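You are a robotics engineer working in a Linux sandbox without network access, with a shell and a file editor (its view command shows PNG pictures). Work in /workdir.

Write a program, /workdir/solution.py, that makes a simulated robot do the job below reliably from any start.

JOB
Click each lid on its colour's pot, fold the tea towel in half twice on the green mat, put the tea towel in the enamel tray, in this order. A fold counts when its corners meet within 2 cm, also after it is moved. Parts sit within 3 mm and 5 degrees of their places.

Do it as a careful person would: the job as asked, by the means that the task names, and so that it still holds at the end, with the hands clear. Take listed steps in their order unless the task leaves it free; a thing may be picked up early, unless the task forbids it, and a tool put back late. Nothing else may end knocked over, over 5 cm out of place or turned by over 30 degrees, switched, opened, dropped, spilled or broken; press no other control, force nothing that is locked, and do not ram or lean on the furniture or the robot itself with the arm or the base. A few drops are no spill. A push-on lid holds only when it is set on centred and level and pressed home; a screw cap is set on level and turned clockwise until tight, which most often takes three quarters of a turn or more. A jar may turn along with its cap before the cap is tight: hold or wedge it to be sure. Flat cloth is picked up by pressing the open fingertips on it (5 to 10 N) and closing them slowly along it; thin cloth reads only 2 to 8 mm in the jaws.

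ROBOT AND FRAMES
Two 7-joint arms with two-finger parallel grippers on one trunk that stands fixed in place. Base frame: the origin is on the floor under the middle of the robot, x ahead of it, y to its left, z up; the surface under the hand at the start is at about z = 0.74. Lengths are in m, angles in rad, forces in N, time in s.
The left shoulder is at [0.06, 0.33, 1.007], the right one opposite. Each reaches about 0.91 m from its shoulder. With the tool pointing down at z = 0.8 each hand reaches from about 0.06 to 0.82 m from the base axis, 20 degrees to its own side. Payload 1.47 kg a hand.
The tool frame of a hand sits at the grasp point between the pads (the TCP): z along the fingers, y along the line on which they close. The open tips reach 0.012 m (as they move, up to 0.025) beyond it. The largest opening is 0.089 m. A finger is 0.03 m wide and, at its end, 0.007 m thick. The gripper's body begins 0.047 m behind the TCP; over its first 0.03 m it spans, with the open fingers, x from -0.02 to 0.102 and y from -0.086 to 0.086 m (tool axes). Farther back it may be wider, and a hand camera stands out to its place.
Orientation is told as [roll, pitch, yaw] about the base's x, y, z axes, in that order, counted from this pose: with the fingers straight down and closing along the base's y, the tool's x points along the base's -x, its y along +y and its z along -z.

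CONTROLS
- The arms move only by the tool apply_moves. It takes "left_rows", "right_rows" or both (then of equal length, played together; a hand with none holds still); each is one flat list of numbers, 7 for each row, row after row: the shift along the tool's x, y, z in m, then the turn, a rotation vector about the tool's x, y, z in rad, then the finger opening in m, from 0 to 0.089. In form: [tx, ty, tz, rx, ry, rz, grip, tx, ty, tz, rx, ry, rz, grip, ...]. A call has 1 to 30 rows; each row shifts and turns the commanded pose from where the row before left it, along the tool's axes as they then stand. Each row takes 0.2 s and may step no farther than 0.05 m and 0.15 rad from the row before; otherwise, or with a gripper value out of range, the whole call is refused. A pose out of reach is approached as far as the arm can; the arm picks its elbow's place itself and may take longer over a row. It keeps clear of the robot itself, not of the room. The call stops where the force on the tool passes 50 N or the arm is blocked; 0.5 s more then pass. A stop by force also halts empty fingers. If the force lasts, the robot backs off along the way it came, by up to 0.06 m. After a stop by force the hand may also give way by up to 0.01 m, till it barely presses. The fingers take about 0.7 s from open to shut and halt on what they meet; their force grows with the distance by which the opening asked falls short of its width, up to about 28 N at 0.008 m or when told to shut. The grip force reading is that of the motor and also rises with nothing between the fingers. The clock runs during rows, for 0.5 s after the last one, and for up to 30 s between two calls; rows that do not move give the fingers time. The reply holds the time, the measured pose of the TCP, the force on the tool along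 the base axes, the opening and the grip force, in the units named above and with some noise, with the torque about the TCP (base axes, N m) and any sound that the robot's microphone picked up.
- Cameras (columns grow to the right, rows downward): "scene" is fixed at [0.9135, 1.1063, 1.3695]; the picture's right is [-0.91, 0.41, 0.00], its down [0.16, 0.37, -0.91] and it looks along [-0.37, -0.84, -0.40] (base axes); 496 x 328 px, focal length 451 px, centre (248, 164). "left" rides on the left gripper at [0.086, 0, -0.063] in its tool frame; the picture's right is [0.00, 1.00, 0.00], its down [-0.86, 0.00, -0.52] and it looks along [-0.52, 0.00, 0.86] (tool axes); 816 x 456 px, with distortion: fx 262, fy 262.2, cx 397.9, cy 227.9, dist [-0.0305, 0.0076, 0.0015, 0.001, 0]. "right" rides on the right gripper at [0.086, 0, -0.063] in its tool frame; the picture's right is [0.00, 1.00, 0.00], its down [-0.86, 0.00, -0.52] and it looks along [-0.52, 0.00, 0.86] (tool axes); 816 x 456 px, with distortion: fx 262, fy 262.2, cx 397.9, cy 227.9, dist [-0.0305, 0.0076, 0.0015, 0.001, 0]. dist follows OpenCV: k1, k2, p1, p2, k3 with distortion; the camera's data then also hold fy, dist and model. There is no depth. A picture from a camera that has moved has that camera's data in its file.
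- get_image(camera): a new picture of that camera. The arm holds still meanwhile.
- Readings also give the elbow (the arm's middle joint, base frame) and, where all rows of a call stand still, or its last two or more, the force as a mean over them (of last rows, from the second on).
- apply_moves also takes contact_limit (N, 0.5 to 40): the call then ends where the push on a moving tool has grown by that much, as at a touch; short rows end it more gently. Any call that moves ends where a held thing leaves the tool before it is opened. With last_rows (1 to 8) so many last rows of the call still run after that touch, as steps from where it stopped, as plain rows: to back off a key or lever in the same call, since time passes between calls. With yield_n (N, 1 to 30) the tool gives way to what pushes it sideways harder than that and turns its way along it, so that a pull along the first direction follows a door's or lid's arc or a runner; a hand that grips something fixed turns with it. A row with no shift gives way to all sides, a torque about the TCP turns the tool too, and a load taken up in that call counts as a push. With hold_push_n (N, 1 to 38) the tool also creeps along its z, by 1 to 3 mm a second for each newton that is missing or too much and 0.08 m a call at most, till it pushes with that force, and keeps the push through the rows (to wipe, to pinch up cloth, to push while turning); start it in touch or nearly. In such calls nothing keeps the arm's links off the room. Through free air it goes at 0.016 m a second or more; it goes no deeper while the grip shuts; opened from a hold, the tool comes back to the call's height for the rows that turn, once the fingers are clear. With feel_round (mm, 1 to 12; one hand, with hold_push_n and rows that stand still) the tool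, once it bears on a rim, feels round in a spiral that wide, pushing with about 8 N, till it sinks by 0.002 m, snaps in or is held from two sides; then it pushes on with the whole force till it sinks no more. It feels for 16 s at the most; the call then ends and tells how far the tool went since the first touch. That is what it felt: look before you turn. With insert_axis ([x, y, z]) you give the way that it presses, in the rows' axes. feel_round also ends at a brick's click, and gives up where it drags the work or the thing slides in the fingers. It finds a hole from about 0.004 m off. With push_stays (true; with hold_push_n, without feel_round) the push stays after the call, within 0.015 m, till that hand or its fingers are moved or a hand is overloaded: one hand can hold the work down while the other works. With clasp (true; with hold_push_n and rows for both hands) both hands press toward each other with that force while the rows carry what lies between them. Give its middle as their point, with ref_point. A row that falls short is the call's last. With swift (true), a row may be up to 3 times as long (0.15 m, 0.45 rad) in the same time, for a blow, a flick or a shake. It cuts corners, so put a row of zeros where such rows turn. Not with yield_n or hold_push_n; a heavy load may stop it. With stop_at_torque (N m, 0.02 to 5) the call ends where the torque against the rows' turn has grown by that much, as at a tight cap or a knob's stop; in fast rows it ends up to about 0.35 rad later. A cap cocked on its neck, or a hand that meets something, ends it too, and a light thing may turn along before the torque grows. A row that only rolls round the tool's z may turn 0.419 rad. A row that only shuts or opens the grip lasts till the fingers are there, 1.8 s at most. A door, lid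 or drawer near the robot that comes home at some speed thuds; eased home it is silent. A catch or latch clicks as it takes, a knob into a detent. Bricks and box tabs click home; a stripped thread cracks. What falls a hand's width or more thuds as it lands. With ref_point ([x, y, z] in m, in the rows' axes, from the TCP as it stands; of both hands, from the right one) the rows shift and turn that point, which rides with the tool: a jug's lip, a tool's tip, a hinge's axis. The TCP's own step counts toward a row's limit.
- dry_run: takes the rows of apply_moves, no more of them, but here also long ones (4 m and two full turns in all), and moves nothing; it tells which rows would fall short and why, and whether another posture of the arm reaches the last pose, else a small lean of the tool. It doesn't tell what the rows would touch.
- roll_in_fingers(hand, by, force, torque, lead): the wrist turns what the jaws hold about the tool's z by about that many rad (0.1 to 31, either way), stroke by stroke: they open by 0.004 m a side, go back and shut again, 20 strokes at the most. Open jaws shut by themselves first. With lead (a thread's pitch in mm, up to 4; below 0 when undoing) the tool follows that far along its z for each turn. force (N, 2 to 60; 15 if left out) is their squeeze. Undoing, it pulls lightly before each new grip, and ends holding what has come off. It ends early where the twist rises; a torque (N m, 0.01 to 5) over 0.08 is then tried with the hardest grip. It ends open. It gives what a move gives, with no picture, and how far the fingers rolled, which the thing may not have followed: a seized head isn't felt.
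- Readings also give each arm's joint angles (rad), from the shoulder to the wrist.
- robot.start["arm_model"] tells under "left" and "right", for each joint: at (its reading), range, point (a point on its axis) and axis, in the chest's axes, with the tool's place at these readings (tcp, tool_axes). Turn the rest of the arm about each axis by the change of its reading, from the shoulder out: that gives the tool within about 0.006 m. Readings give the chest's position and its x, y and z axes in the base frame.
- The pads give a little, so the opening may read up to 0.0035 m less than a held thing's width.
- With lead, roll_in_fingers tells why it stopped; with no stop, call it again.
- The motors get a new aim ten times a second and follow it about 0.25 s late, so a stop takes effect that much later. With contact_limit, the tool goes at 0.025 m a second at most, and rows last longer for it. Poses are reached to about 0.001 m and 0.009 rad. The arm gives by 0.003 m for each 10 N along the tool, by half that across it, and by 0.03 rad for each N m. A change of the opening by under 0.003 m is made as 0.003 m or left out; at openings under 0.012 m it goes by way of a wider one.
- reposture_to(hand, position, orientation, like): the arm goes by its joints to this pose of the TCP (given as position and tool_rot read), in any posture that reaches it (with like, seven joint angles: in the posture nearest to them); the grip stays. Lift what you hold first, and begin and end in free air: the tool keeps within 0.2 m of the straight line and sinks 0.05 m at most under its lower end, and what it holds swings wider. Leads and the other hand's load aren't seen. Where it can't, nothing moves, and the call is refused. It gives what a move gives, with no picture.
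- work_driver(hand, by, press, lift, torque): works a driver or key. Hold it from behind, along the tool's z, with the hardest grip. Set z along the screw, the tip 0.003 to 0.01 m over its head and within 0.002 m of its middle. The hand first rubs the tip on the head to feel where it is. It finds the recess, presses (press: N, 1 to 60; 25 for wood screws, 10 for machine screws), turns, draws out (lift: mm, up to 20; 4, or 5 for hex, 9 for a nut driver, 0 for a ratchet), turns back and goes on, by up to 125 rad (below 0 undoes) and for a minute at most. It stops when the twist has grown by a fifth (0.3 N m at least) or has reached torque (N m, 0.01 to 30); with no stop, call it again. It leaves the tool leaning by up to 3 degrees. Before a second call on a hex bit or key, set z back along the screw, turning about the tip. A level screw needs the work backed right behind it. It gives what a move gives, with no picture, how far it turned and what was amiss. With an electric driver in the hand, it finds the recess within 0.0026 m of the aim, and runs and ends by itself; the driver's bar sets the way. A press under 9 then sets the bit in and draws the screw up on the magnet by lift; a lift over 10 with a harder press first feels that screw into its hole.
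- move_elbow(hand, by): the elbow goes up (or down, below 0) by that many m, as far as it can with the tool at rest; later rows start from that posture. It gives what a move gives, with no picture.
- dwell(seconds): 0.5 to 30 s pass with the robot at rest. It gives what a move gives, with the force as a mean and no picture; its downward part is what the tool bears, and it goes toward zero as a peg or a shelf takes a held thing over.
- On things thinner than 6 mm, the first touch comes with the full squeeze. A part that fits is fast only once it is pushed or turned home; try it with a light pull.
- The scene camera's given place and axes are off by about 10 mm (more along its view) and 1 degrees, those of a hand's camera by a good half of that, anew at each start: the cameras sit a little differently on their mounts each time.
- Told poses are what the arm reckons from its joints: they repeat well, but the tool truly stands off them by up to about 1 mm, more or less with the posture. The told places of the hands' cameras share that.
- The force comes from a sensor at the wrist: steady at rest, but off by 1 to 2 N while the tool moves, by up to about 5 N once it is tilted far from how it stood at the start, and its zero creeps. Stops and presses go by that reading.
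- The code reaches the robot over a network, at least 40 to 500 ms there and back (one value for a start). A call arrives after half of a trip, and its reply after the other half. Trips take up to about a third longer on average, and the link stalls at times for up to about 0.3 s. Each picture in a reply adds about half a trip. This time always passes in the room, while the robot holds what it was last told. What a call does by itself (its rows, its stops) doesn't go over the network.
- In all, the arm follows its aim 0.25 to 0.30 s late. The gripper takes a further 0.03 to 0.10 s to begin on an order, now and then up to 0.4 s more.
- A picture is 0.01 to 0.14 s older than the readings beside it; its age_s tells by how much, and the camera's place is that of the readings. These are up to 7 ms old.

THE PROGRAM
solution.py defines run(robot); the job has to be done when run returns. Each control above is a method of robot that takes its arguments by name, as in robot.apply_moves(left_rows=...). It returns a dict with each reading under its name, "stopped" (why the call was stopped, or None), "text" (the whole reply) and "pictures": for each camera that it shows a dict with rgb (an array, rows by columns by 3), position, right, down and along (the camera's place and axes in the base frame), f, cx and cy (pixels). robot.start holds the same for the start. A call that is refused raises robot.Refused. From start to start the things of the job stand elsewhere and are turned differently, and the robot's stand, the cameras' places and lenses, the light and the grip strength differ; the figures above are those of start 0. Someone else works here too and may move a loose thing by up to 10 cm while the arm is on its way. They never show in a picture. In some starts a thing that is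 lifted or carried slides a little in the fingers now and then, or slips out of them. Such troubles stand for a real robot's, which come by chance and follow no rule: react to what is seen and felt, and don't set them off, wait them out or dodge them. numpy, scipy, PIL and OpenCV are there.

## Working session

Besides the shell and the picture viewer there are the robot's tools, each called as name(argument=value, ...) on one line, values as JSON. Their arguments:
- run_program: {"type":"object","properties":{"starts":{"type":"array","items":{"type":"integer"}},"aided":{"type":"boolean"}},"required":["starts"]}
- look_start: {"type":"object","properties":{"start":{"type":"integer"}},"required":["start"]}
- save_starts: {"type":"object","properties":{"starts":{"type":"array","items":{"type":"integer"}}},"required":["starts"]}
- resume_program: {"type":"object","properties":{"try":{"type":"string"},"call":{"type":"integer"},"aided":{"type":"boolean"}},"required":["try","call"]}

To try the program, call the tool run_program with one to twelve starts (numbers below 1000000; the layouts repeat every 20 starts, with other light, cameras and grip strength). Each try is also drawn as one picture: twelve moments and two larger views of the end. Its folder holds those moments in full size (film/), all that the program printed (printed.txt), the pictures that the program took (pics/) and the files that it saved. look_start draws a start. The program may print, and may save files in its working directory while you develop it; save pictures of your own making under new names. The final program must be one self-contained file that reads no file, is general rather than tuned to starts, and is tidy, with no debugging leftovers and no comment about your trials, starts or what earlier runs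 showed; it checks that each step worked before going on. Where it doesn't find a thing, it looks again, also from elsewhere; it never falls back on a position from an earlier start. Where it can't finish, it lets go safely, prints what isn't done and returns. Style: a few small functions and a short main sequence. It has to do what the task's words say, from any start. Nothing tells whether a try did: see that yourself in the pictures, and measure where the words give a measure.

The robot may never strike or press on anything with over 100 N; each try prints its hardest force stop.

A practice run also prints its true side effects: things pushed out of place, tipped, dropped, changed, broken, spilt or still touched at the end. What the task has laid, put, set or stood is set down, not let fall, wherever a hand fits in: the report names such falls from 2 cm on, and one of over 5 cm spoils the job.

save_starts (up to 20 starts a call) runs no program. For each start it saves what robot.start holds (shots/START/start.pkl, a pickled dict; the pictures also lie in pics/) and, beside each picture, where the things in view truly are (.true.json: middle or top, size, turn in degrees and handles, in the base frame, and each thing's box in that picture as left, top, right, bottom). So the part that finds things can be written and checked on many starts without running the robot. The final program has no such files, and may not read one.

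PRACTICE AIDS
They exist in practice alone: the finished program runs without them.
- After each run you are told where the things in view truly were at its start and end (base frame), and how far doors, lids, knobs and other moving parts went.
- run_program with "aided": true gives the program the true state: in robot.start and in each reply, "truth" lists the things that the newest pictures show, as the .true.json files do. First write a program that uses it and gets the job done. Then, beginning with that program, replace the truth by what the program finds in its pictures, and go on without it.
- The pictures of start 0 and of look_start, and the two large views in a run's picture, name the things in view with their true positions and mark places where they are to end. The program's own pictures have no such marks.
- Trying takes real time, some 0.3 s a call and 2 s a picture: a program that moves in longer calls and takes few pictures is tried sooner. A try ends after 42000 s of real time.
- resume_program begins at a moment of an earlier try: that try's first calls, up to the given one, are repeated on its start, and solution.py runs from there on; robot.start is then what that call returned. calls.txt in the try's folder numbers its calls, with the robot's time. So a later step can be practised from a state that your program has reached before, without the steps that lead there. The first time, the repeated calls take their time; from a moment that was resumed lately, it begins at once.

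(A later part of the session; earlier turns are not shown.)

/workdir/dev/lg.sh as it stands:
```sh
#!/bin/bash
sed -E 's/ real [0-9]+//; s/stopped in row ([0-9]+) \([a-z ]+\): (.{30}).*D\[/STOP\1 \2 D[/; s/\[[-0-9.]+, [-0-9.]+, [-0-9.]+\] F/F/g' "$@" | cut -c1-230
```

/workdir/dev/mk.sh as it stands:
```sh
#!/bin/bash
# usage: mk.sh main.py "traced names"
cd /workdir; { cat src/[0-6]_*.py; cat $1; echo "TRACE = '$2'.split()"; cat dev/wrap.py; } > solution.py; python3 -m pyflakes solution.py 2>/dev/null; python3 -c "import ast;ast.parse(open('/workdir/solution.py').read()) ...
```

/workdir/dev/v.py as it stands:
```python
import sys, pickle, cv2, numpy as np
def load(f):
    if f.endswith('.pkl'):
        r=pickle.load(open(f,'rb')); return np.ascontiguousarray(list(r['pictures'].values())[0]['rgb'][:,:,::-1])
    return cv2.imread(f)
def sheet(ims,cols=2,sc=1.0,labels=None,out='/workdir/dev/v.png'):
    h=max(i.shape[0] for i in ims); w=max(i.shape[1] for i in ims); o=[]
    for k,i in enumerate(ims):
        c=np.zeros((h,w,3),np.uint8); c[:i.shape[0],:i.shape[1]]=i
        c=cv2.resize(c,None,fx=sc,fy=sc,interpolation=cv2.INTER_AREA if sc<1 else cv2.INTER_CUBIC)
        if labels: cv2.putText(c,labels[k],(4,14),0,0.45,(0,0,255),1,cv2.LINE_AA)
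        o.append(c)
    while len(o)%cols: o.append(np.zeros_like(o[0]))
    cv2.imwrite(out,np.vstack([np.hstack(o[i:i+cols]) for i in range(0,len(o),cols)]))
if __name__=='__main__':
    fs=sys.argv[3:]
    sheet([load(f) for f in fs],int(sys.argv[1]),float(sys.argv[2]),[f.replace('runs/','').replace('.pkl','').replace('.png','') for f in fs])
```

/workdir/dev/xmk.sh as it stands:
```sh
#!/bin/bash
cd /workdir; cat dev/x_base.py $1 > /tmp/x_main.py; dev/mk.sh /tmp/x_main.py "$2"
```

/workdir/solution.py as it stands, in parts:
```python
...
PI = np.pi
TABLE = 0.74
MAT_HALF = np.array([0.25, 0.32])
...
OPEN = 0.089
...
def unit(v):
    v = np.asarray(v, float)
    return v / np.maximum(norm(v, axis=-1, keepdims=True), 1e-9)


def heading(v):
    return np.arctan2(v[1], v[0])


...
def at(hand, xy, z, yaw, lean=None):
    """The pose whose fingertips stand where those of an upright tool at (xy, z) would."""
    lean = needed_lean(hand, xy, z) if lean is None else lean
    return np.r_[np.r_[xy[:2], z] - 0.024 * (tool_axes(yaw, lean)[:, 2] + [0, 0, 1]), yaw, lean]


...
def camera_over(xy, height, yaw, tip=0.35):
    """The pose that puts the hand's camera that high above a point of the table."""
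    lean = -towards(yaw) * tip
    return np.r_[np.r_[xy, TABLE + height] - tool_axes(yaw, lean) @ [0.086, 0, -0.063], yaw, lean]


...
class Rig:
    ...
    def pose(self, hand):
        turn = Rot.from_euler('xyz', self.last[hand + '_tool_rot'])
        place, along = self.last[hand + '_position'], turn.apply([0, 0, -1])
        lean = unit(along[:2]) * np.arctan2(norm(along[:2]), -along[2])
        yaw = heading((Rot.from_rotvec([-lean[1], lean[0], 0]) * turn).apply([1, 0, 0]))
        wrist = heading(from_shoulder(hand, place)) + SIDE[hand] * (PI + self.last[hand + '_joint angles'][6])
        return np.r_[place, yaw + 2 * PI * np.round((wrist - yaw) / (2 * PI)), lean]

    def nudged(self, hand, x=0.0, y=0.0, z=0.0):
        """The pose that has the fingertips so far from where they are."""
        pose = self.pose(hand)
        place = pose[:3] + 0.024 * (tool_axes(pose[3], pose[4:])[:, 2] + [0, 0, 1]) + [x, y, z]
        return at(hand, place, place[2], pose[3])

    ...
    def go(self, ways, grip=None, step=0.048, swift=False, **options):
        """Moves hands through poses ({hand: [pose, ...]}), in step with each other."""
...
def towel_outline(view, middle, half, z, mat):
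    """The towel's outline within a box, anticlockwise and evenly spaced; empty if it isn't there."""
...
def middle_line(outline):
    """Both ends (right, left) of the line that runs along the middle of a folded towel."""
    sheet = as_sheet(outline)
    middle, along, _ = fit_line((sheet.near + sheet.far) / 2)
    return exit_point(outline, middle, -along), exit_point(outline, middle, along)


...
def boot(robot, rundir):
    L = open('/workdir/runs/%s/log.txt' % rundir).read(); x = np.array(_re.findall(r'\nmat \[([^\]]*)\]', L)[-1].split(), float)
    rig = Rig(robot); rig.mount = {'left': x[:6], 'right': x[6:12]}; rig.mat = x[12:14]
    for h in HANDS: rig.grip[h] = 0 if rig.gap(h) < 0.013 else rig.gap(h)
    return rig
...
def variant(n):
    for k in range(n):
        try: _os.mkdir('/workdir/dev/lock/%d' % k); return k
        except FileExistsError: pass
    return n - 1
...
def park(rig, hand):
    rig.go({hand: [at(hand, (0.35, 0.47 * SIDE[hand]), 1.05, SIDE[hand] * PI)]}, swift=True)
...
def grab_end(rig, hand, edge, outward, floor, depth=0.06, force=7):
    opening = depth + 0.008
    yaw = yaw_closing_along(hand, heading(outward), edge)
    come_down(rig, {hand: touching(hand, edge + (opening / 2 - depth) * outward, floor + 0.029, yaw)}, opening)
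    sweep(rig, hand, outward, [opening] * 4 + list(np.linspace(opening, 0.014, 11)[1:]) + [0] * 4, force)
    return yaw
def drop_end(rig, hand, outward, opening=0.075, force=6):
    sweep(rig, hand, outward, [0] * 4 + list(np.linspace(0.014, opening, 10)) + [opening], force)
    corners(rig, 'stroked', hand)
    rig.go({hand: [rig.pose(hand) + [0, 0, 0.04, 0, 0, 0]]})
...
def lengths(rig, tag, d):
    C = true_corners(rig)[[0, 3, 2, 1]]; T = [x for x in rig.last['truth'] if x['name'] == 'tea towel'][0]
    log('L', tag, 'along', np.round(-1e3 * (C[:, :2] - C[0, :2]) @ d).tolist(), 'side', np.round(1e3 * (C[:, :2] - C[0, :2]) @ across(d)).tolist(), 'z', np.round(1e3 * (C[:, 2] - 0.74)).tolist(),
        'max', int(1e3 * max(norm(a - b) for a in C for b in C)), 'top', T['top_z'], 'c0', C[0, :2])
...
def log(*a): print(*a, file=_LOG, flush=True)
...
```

View /workdir/dev/v.png

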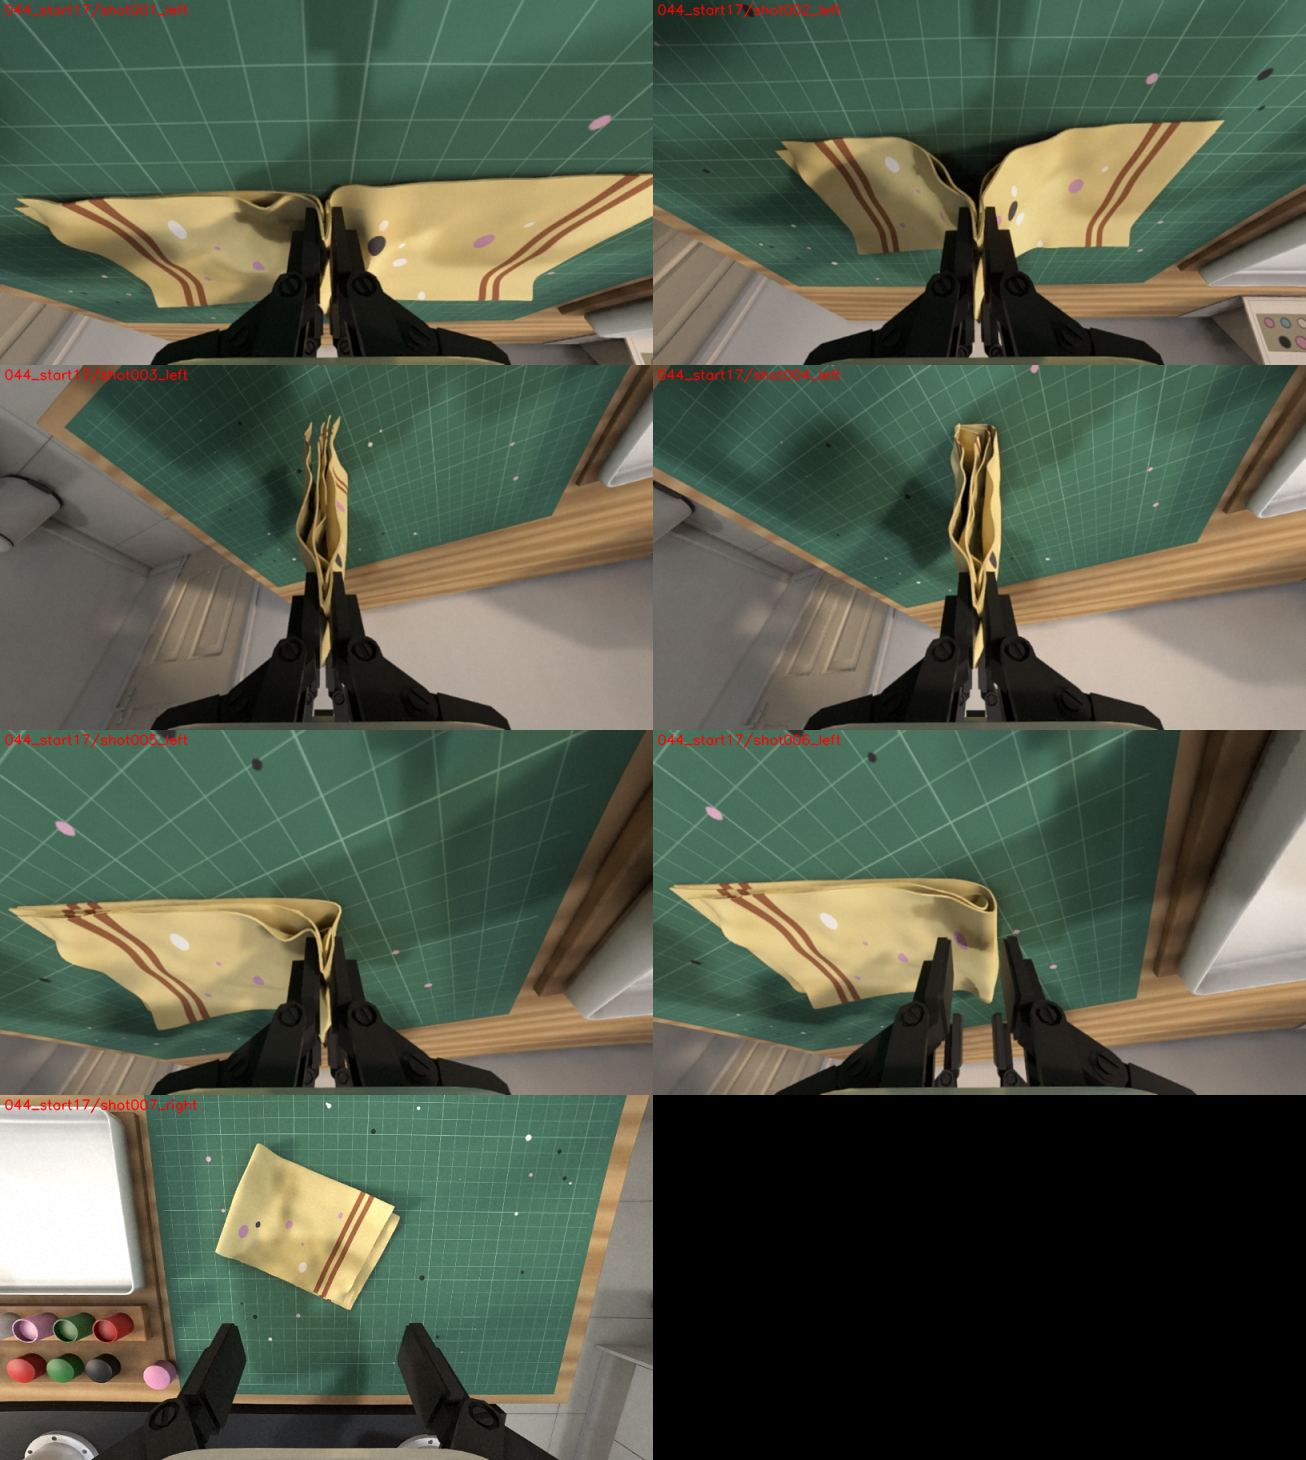

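```bash
cd /workdir; rm -rf dev/lock/*; tail -3 runs/044_start17/calls.txt; cat runs/033_start17/solution.py | sed -n '/^def run(robot)/,/^TRACE/p' | head -30; cat > dev/x1.py <<'EOF'
def run(robot):
    rig = boot(robot, '017_start17'); v = variant(2)
    view = rig.view('right'); outline = towel_outline(view, rig.mat, MAT_HALF + 0.1, TABLE + 0.01, rig.mat)
    right, left = middle_line(outline); d = unit(left - right); log(right, left, d); lengths(rig, 'start', d)
    park(rig, 'right'); tray = np.array([0.5, 0.27]); Y = np.array([0, 1.0])
    yaw = grab_end(rig, 'left', left, d, TABLE + 0.003, depth=0.065, force=7); lengths(rig, 'grabbed', d); rig.view('left')
    turn = PI / 2 - heading(d); p = rig.pose('left')[:2]
    path = [(p + 0.02 * d, 0.025, yaw), (tray - [0, 0.18], 0.055, yaw + turn), (tray - [0, 0.1], 0.055, yaw + turn), (tray + [0, 0.03], 0.05, yaw + turn), (tray + [0, 0.07], 0.022, yaw + turn)]
    for k, (xy, h, w) in enumerate(path):
        rig.go({'left': [at('left', xy, TABLE + 0.026 + h, w)]}, step=0.03); lengths(rig, 'way%d' % k, Y)
    rig.view('left')
    drop_end(rig, 'left', Y, 0.05, 4); lengths(rig, 'dropped', Y)
    rig.go({'left': [rig.nudged('left', z=0.05), camera_over(tray - [0.03, 0], 0.27, PI)]}, grip=OPEN, swift=True); rig.view('left')
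EOF
dev/xmk.sh dev/x1.py ""
```

```text
91 219.4 s apply_moves
92 222.3 s apply_moves
93 222.8 s get_image
def run(robot):
    rig = boot(robot, '017_start17')
    view = rig.view('right')
    outline = towel_outline(view, rig.mat, MAT_HALF + 0.1, TABLE + 0.008, rig.mat)
    park(rig, 'right')
    up = np.array([0, 1.0]); s = as_sheet(outline); fold = exit_point(outline, s.middle, up); log('fold', fold)
    yaw = grab_end(rig, 'left', fold, up, TABLE + 0.003, depth=0.065, force=7); corners(rig, 'grabbed', 'left')
    rig.view('left')
    tray = np.array([0.5, 0.27]); p = rig.pose('left')
    def path(*steps, step=0.03):
        rig.go({'left': [at('left', xy, TABLE + 0.026 + h, yaw) for xy, h in steps]}, step=step)
    path((p[:2] + [0.003, 0.02], 0.025), (tray - [0.02, 0.2], 0.055), (tray - [0, 0.1], 0.055)); corners(rig, 'over', 'left')
    rig.view('left')
    path((tray + [0, 0.03], 0.05), (tray + [0, 0.07], 0.022)); corners(rig, 'in', 'left')
    drop_end(rig, 'left', up, 0.05, 4); corners(rig, 'released', 'left')
    rig.go({'left': [camera_over(tray, 0.27, PI)]}, swift=True, grip=OPEN); rig.view('left')
    log(robot.start.get('arm_model'))
TRACE = ''.split()
def run(robot):
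    try: _run(_Proxy(robot))
    except Unfinished as e: log('UNFINISHED', e)
    except Exception:
        import traceback; log(traceback.format_exc()); raise
```

resume_program(try="044_start17", call=92, aided=true)

```text
start 17: the program ran to its end; ended at 253 s after 16 calls; force stops 0; side effects: none; picture: runs/045_start17/film.png
truly, at the start (base frame, m): pot lid middle [0.257, 0.208, 0.757], turned -90.0 degrees; pot lid middle [0.261, 0.44, 0.754], turned -105.0 degrees; pot lid middle [0.247, 0.117, 0.757], turned 129.0 degrees; pot lid middle [0.257, 0.27, 0.757], turned -90.0 degrees; pot lid middle [0.257, 0.332, 0.757], turned -90.0 degrees; tea towel middle [0.331, -0.399, 0.759], its own corners [[0.323, -0.362, 0.741], [0.451, -0.472, 0.743], [0.372, -0.424, 0.793], [0.21, -0.346, 0.741]], 25% lying open; green mat top [0.45, -0.22, 0.74], turned 90.0 degrees; enamel tray top [0.5, 0.27, 0.753], turned -90.0 degrees; drying rack middle [0.53, 0.615, 0.754], turned -90.0 degrees; enamel tray middle [0.5, 0.27, 0.761], turned -90.0 degrees
truly, at the end (base frame, m): pot lid middle [0.257, 0.209, 0.757], turned -90.0 degrees; pot lid middle [0.261, 0.44, 0.754], turned -105.0 degrees; pot lid middle [0.247, 0.117, 0.757], turned 129.0 degrees; pot lid middle [0.257, 0.27, 0.757], turned -90.0 degrees; pot lid middle [0.257, 0.332, 0.757], turned -90.0 degrees; tea towel middle [0.502, 0.278, 0.758], its own corners [[0.432, 0.148, 0.754], [0.433, 0.198, 0.758], [0.436, 0.181, 0.757], [0.432, 0.165, 0.756]], 27% lying open; green mat top [0.45, -0.22, 0.74], turned 90.0 degrees; enamel tray top [0.5, 0.27, 0.753], turned -90.0 degrees; finger paint set middle [0.335, 0.27, 0.769], turned -90.0 degrees; finger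 paint board middle [0.425, 0.27, 0.744], turned -90.0 degrees; enamel tray middle [0.5, 0.27, 0.761], turned -90.0 degrees; drying rack middle [0.53, 0.615, 0.754], turned -90.0 degrees
```

```bash
cd /workdir; dev/lg.sh runs/045_start17/log.txt | grep -v shot;  python3 dev/v.py 2 0.9 runs/045_start17/shot*.pkl
```

```text
[ 0.42364938 -0.21742238] [ 0.51038413 -0.01678627] [0.39680781 0.91790172]
L start along [0.0, 3.0, -4.0, -13.0] side [0.0, -1.0, -8.0, -7.0] z [1.0, 2.0, 4.0, 5.0] max 17 top 0.77 c0 [ 0.352 -0.181]
  #2 t=224.6 r [0.3502, -0.4693, 1.0515] F[0.3, 0.1, 0.2] gap 0.0888 0.0   D[3, 9, 15, 9, 9, 17] Z[1, 5, 4, 2]
  #3 t=227.7 l [0.5002, -0.0426, 0.8322] F[0.0, -0.1, 0.1] gap 0.0727 0.1   D[3, 9, 15, 9, 9, 17] Z[1, 5, 4, 2]
  #4 t=229.4 l [0.4989, -0.0435, 0.7722] F[0.0, -0.1, 0.0] gap 0.0727 0.0   D[3, 9, 15, 9, 9, 17] Z[1, 5, 4, 2]
  #5 t=233.8 l [0.4874, -0.0752, 0.7684] F[0.8, 1.5, 6.0] gap 0.0115 28.0 {'hold_push_n': 7}  D[3, 10, 15, 9, 9, 17] Z[1, 5, 4, 2]
L grabbed along [0.0, 3.0, -3.0, -13.0] side [0.0, -1.0, -9.0, -7.0] z [1.0, 2.0, 4.0, 5.0] max 17 top 0.781 c0 [ 0.352 -0.185]
  #7 t=237.2 l [0.4925, -0.0573, 0.7853] F[-0.1, -0.3, -0.1] gap 0.0040 16.6   D[3, 17, 26, 12, 11, 28] Z[1, 6, 4, 2]
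L way0 along [0.0, 3.0, -5.0, -21.0] side [0.0, -1.0, -10.0, -16.0] z [1.0, 2.0, 4.0, 6.0] max 28 top 0.802 c0 [ 0.36  -0.179]
  #8 t=239.6 l [0.5007, 0.0912, 0.821] F[0.0, -0.2, -0.1] gap 0.0040 16.6   D[2, 16, 27, 12, 13, 27] Z[1, 6, 4, 2]
L way1 along [0.0, 1.0, -10.0, -26.0] side [0.0, -2.0, -8.0, -8.0] z [1.0, 2.0, 4.0, 6.0] max 27 top 0.837 c0 [ 0.42  -0.057]
  #9 t=241.2 l [0.4994, 0.1694, 0.8209] F[-0.1, -0.5, -0.1] gap 0.0040 16.8   D[10, 16, 38, 13, 22, 28] Z[1, 6, 4, 3]
L way2 along [0.0, -10.0, -22.0, -38.0] side [0.0, 2.0, -4.0, -3.0] z [1.0, 3.0, 4.0, 6.0] max 38 top 0.837 c0 [0.43  0.002]
  #10 t=243.1 l [0.4999, 0.3002, 0.8155] F[-0.1, -0.3, 0.1] gap 0.0040 17.2   D[15, 18, 47, 15, 30, 33] Z[24, 18, 17, 17]
L way3 along [0.0, -14.0, -29.0, -47.0] side [0.0, 0.0, -5.0, -3.0] z [24.0, 17.0, 17.0, 18.0] max 47 top 0.832 c0 [0.427 0.124]
  #11 t=244.5 l [0.5014, 0.3396, 0.7888] F[0.0, -0.8, 1.5] gap 0.0043 17.3   D[17, 17, 49, 15, 32, 32] Z[14, 18, 17, 16]
L way4 along [0.0, -17.0, -32.0, -49.0] side [0.0, 0.0, -3.0, -1.0] z [14.0, 16.0, 17.0, 18.0] max 49 top 0.805 c0 [0.432 0.149]
  #13 t=248.9 l [0.5016, 0.3617, 0.7789] F[-0.2, -1.0, 4.3] gap 0.0499 1.5 {'hold_push_n': 4}  D[18, 17, 50, 15, 33, 32] Z[14, 18, 17, 16]
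C stroked [[-70, -214, 14], [-69, -164, 18], [-66, -181, 17], [-70, -196, 16]] max 50
  #14 t=250.1 l [0.5005, 0.3624, 0.8167] F[-0.3, -0.1, -0.1] gap 0.0496 0.1   D[17, 17, 50, 16, 33, 33] Z[14, 18, 17, 16]
L dropped along [0.0, -17.0, -33.0, -50.0] side [0.0, 0.0, -4.0, -1.0] z [14.0, 16.0, 17.0, 18.0] max 50 top 0.784 c0 [0.432 0.148]
  #15 t=251.8 l [0.4113, 0.27, 0.9215] F[0.2, -0.4, 0.2] gap 0.0883 0.0   D[17, 17, 50, 16, 33, 33] Z[14, 18, 17, 16]
```

View /workdir/dev/v.png

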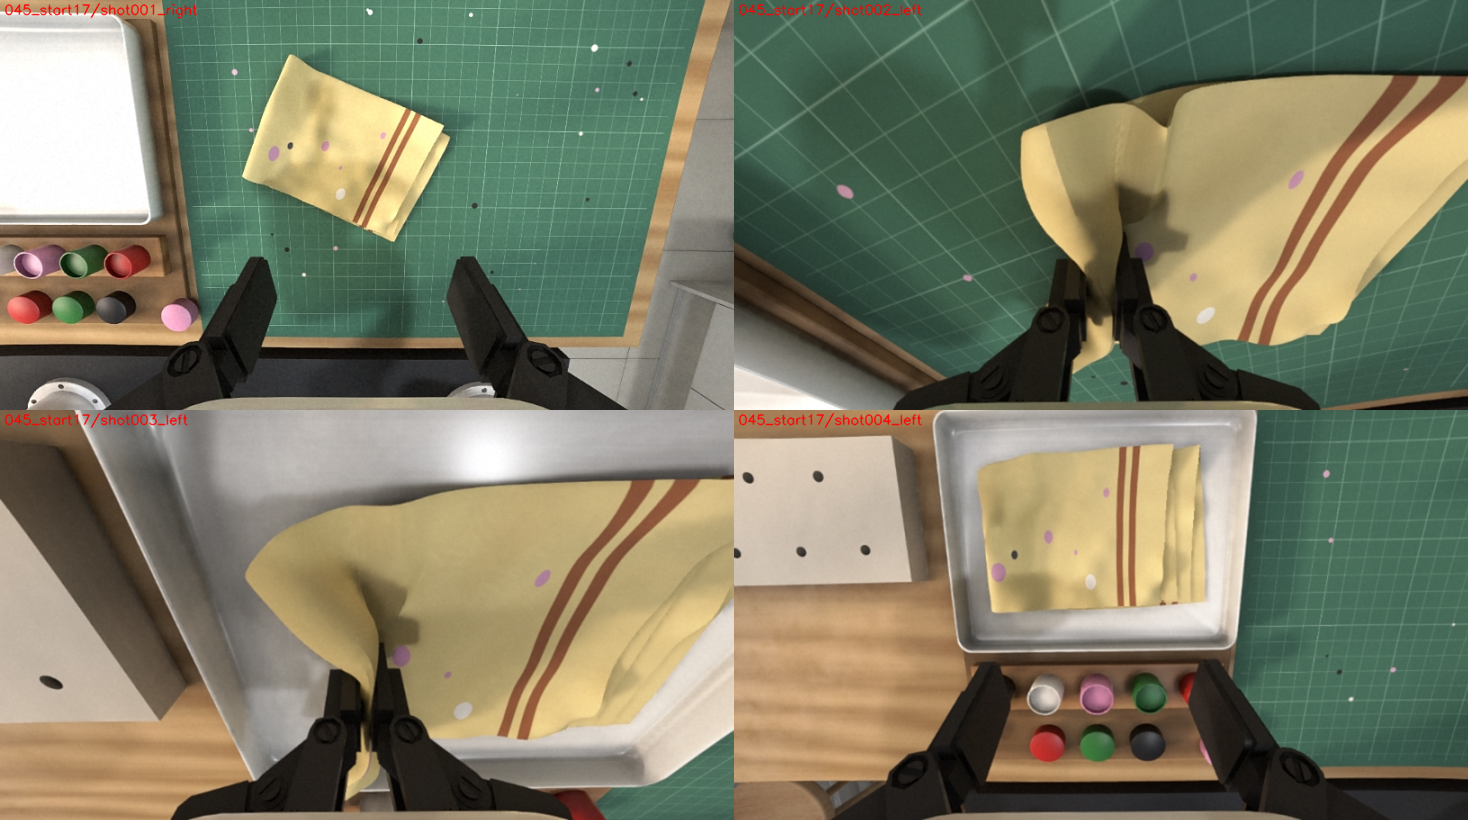

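```bash
cd /workdir; ls; ls src dev runs | head -150; cat src/0_head.py src/1_arms.py
```

```text
dev
pics
runs
shots
solution.py
src
start0
dev:
build.sh
cal0.py
crop.py
e1.py
e10.py
e2.py
e3.py
e4.py
e5.py
e6.py
e7.py
e8.py
e9.py
kin.py
lg.sh
lib0.py
lib1.py
lib2.py
lock
m_left.png
m_right.png
m_scene.png
m_towel.py
mk.sh
mont.py
rounds.py
sl.py
src_017
sum.sh
swap.py
t_cal.py
t_col.py
t_lid.py
t_pack.py
t_pair.py
t_tow.py
t_tow2.py
t_z.py
t_zoom.py
v.png
v.py
v1.png
v2.png
vis.py
vis2.py
vis3.py
wrap.py
x1.py
x_base.py
xmk.sh

runs:
002_start0
003_start1
003_start12
003_start14
003_start17
003_start18
003_start4
003_start6
003_start9
004_start0
004_start14
004_start16
004_start3
004_start4
004_start5
005_start0
005_start13
005_start14
005_start17
006_start0
006_start1
006_start14
006_start17
006_start3
006_start9
007_start0
007_start1
007_start14
007_start17
007_start3
007_start9
008_start0
009_start0
010_start0
011_start0
012_start0
013_start0
014_start0
015_start0
016_start0
016_start1
016_start14
016_start17
016_start7
016_start9
017_start0
017_start1
017_start14
017_start17
017_start7
017_start9
018_start17
019_start17
020_start17
021_start17
022_start17
023_start17
024_start17
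025_start17
026_start17
027_start17
028_start17
029_start17
030_start17
031_start17
032_start17
033_start17
034_start17
035_start17
036_start17
037_start17
038_start17
039_start17
040_start17
041_start17
042_start17
043_start17
044_start17
045_start17

src:
0_head.py
1_arms.py
2_sight.py
4_towel_sight.py
6_towel.py
"""Clicks the lids on their pots, folds the tea towel twice on the mat and lays it in the tray."""
from collections import namedtuple

import cv2
import numpy as np
from numpy.linalg import norm
from scipy.optimize import least_squares
from scipy.spatial.transform import Rotation as Rot

PI = np.pi
TABLE = 0.74
MAT_HALF = np.array([0.25, 0.32])
SIDE = {'left': 1, 'right': -1}
HANDS = tuple(SIDE)
OPEN = 0.089


class Unfinished(Exception):
    """A step that could not be done."""


def unit(v):
    v = np.asarray(v, float)
    return v / np.maximum(norm(v, axis=-1, keepdims=True), 1e-9)


def heading(v):
    return np.arctan2(v[1], v[0])


def towards(angle):
    return np.array([np.cos(angle), np.sin(angle)])


def across(v):
    return np.array([-v[1], v[0]])


def bell(error, width):
    return np.exp(-(error / width) ** 2)


# ---------------------------------------------------------------- arms
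# A pose is [x, y, z, yaw, lean x, lean y]; the lean swings the fingertips out from straight down.

def tool_axes(yaw, lean):
    turn = Rot.from_rotvec([lean[1], -lean[0], 0]) * Rot.from_rotvec([0, 0, yaw])
    return turn.as_matrix() @ np.diag([-1.0, 1.0, -1.0])


def from_shoulder(hand, xy):
    return np.asarray(xy[:2]) - [0.06, 0.33 * SIDE[hand]]


def needed_lean(hand, xy, z, way=None):
    """The least lean, outward or else along the line 'way', with which the hand reaches this point."""
    out = from_shoulder(hand, xy)
    way = unit(out) if way is None or abs(way @ unit(out)) < 0.4 else way * np.sign(way @ out)
    for lean in np.arange(0, 1.5, 0.02):
        axis = np.r_[way * np.sin(lean), -np.cos(lean)]
        wrist = np.r_[out, z - 1.007] - 0.247 * axis
        if np.hypot(norm(np.cross(wrist, axis)) - 0.076, wrist @ axis) < 0.635:
            break
    return way * lean


def at(hand, xy, z, yaw, lean=None):
    """The pose whose fingertips stand where those of an upright tool at (xy, z) would."""
    lean = needed_lean(hand, xy, z) if lean is None else lean
    return np.r_[np.r_[xy[:2], z] - 0.024 * (tool_axes(yaw, lean)[:, 2] + [0, 0, 1]), yaw, lean]


def touching(hand, xy, z, yaw, onward=(0, 0)):
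    """Like 'at', but with both fingertips level and their lowest edges on the spot, even farther onward."""
    lean = needed_lean(hand, xy + onward, z, towards(yaw))
    edge = 0.015 * lean / max(norm(lean), 0.1)
    return at(hand, xy + edge, z + 0.015 * np.sin(norm(lean)), yaw, lean)


def camera_over(xy, height, yaw, tip=0.35):
    """The pose that puts the hand's camera that high above a point of the table."""
    lean = -towards(yaw) * tip
    return np.r_[np.r_[xy, TABLE + height] - tool_axes(yaw, lean) @ [0.086, 0, -0.063], yaw, lean]


def yaw_closing_along(hand, angle, xy, later_turn=0.0):
    """The yaw that closes the jaws along this angle and leaves the wrist most room."""
    easiest = heading(from_shoulder(hand, xy)) / 2 + SIDE[hand] * PI - later_turn / 2
    return easiest + (angle - easiest) % PI - PI / 2


def row(a, b, grip):
    first, second = tool_axes(a[3], a[4:]), tool_axes(b[3], b[4:])
    return [*(first.T @ (b[:3] - a[:3])), *Rot.from_matrix(first.T @ second).as_rotvec(), grip]


class Rig:
    """The robot, its latest readings and what is known of the cameras and the mat."""

    def __init__(self, robot):
        self.robot, self.last = robot, robot.start
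        self.grip = {hand: OPEN for hand in HANDS}
        self.mount = {hand: np.zeros(6) for hand in HANDS}
        self.mat = None
        self.free_edge = -1     # the towel's edge that was laid down first: -1 near, 1 far

    def pose(self, hand):
        turn = Rot.from_euler('xyz', self.last[hand + '_tool_rot'])
        place, along = self.last[hand + '_position'], turn.apply([0, 0, -1])
        lean = unit(along[:2]) * np.arctan2(norm(along[:2]), -along[2])
        yaw = heading((Rot.from_rotvec([-lean[1], lean[0], 0]) * turn).apply([1, 0, 0]))
        wrist = heading(from_shoulder(hand, place)) + SIDE[hand] * (PI + self.last[hand + '_joint angles'][6])
        return np.r_[place, yaw + 2 * PI * np.round((wrist - yaw) / (2 * PI)), lean]

    def nudged(self, hand, x=0.0, y=0.0, z=0.0):
        """The pose that has the fingertips so far from where they are."""
        pose = self.pose(hand)
        place = pose[:3] + 0.024 * (tool_axes(pose[3], pose[4:])[:, 2] + [0, 0, 1]) + [x, y, z]
        return at(hand, place, place[2], pose[3])

    def gap(self, hand):
        return self.last[hand + '_finger_gap']

    def holds(self, *hands):
        return all(self.grip[hand] == 0 and 0.001 < self.gap(hand) < 0.018 for hand in hands)

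    def play(self, rows, **options):
        """Plays rows for one or both hands; tells whether all of them ran."""
        for k in range(0, max(map(len, rows.values())), 30):
            flat = {hand + '_rows': np.ravel(rows[hand][k:k + 30]).tolist() for hand in rows}
            self.last = self.robot.apply_moves(**flat, **options)
            if self.last['stopped']:
                return False
        return True

    def go(self, ways, grip=None, step=0.048, swift=False, **options):
        """Moves hands through poses ({hand: [pose, ...]}), in step with each other."""
        turn = 0.138
        if swift:
            step, turn, options = 0.12, 0.38, dict(options, swift=True)
        if grip is not None:
            self.grip.update(dict.fromkeys(ways, grip))
        paths = {hand: [self.pose(hand)] for hand in ways}
        for aims in zip(*ways.values()):
            legs = [aim - paths[hand][-1] for hand, aim in zip(ways, aims)]
            count = int(max(max(norm(leg[:3]) / step, norm(leg[3:]) / turn) for leg in legs)) + 1
            for hand, aim in zip(ways, aims):
                paths[hand] += list(np.linspace(paths[hand][-1], aim, count + 1)[1:])
        rows = {hand: [row(a, b, self.grip[hand]) for a, b in zip(path, path[1:])] for hand, path in paths.items()}
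        return self.play(rows, **options)

    def fingers(self, hands, gaps):
        self.grip.update(dict.fromkeys(hands, gaps[-1]))
        return self.play({hand: [[0] * 6 + [gap] for gap in gaps] for hand in hands})

    def view(self, hand):
        return View(self.robot.get_image(camera=hand)['pictures'][hand], self.mount[hand])
```

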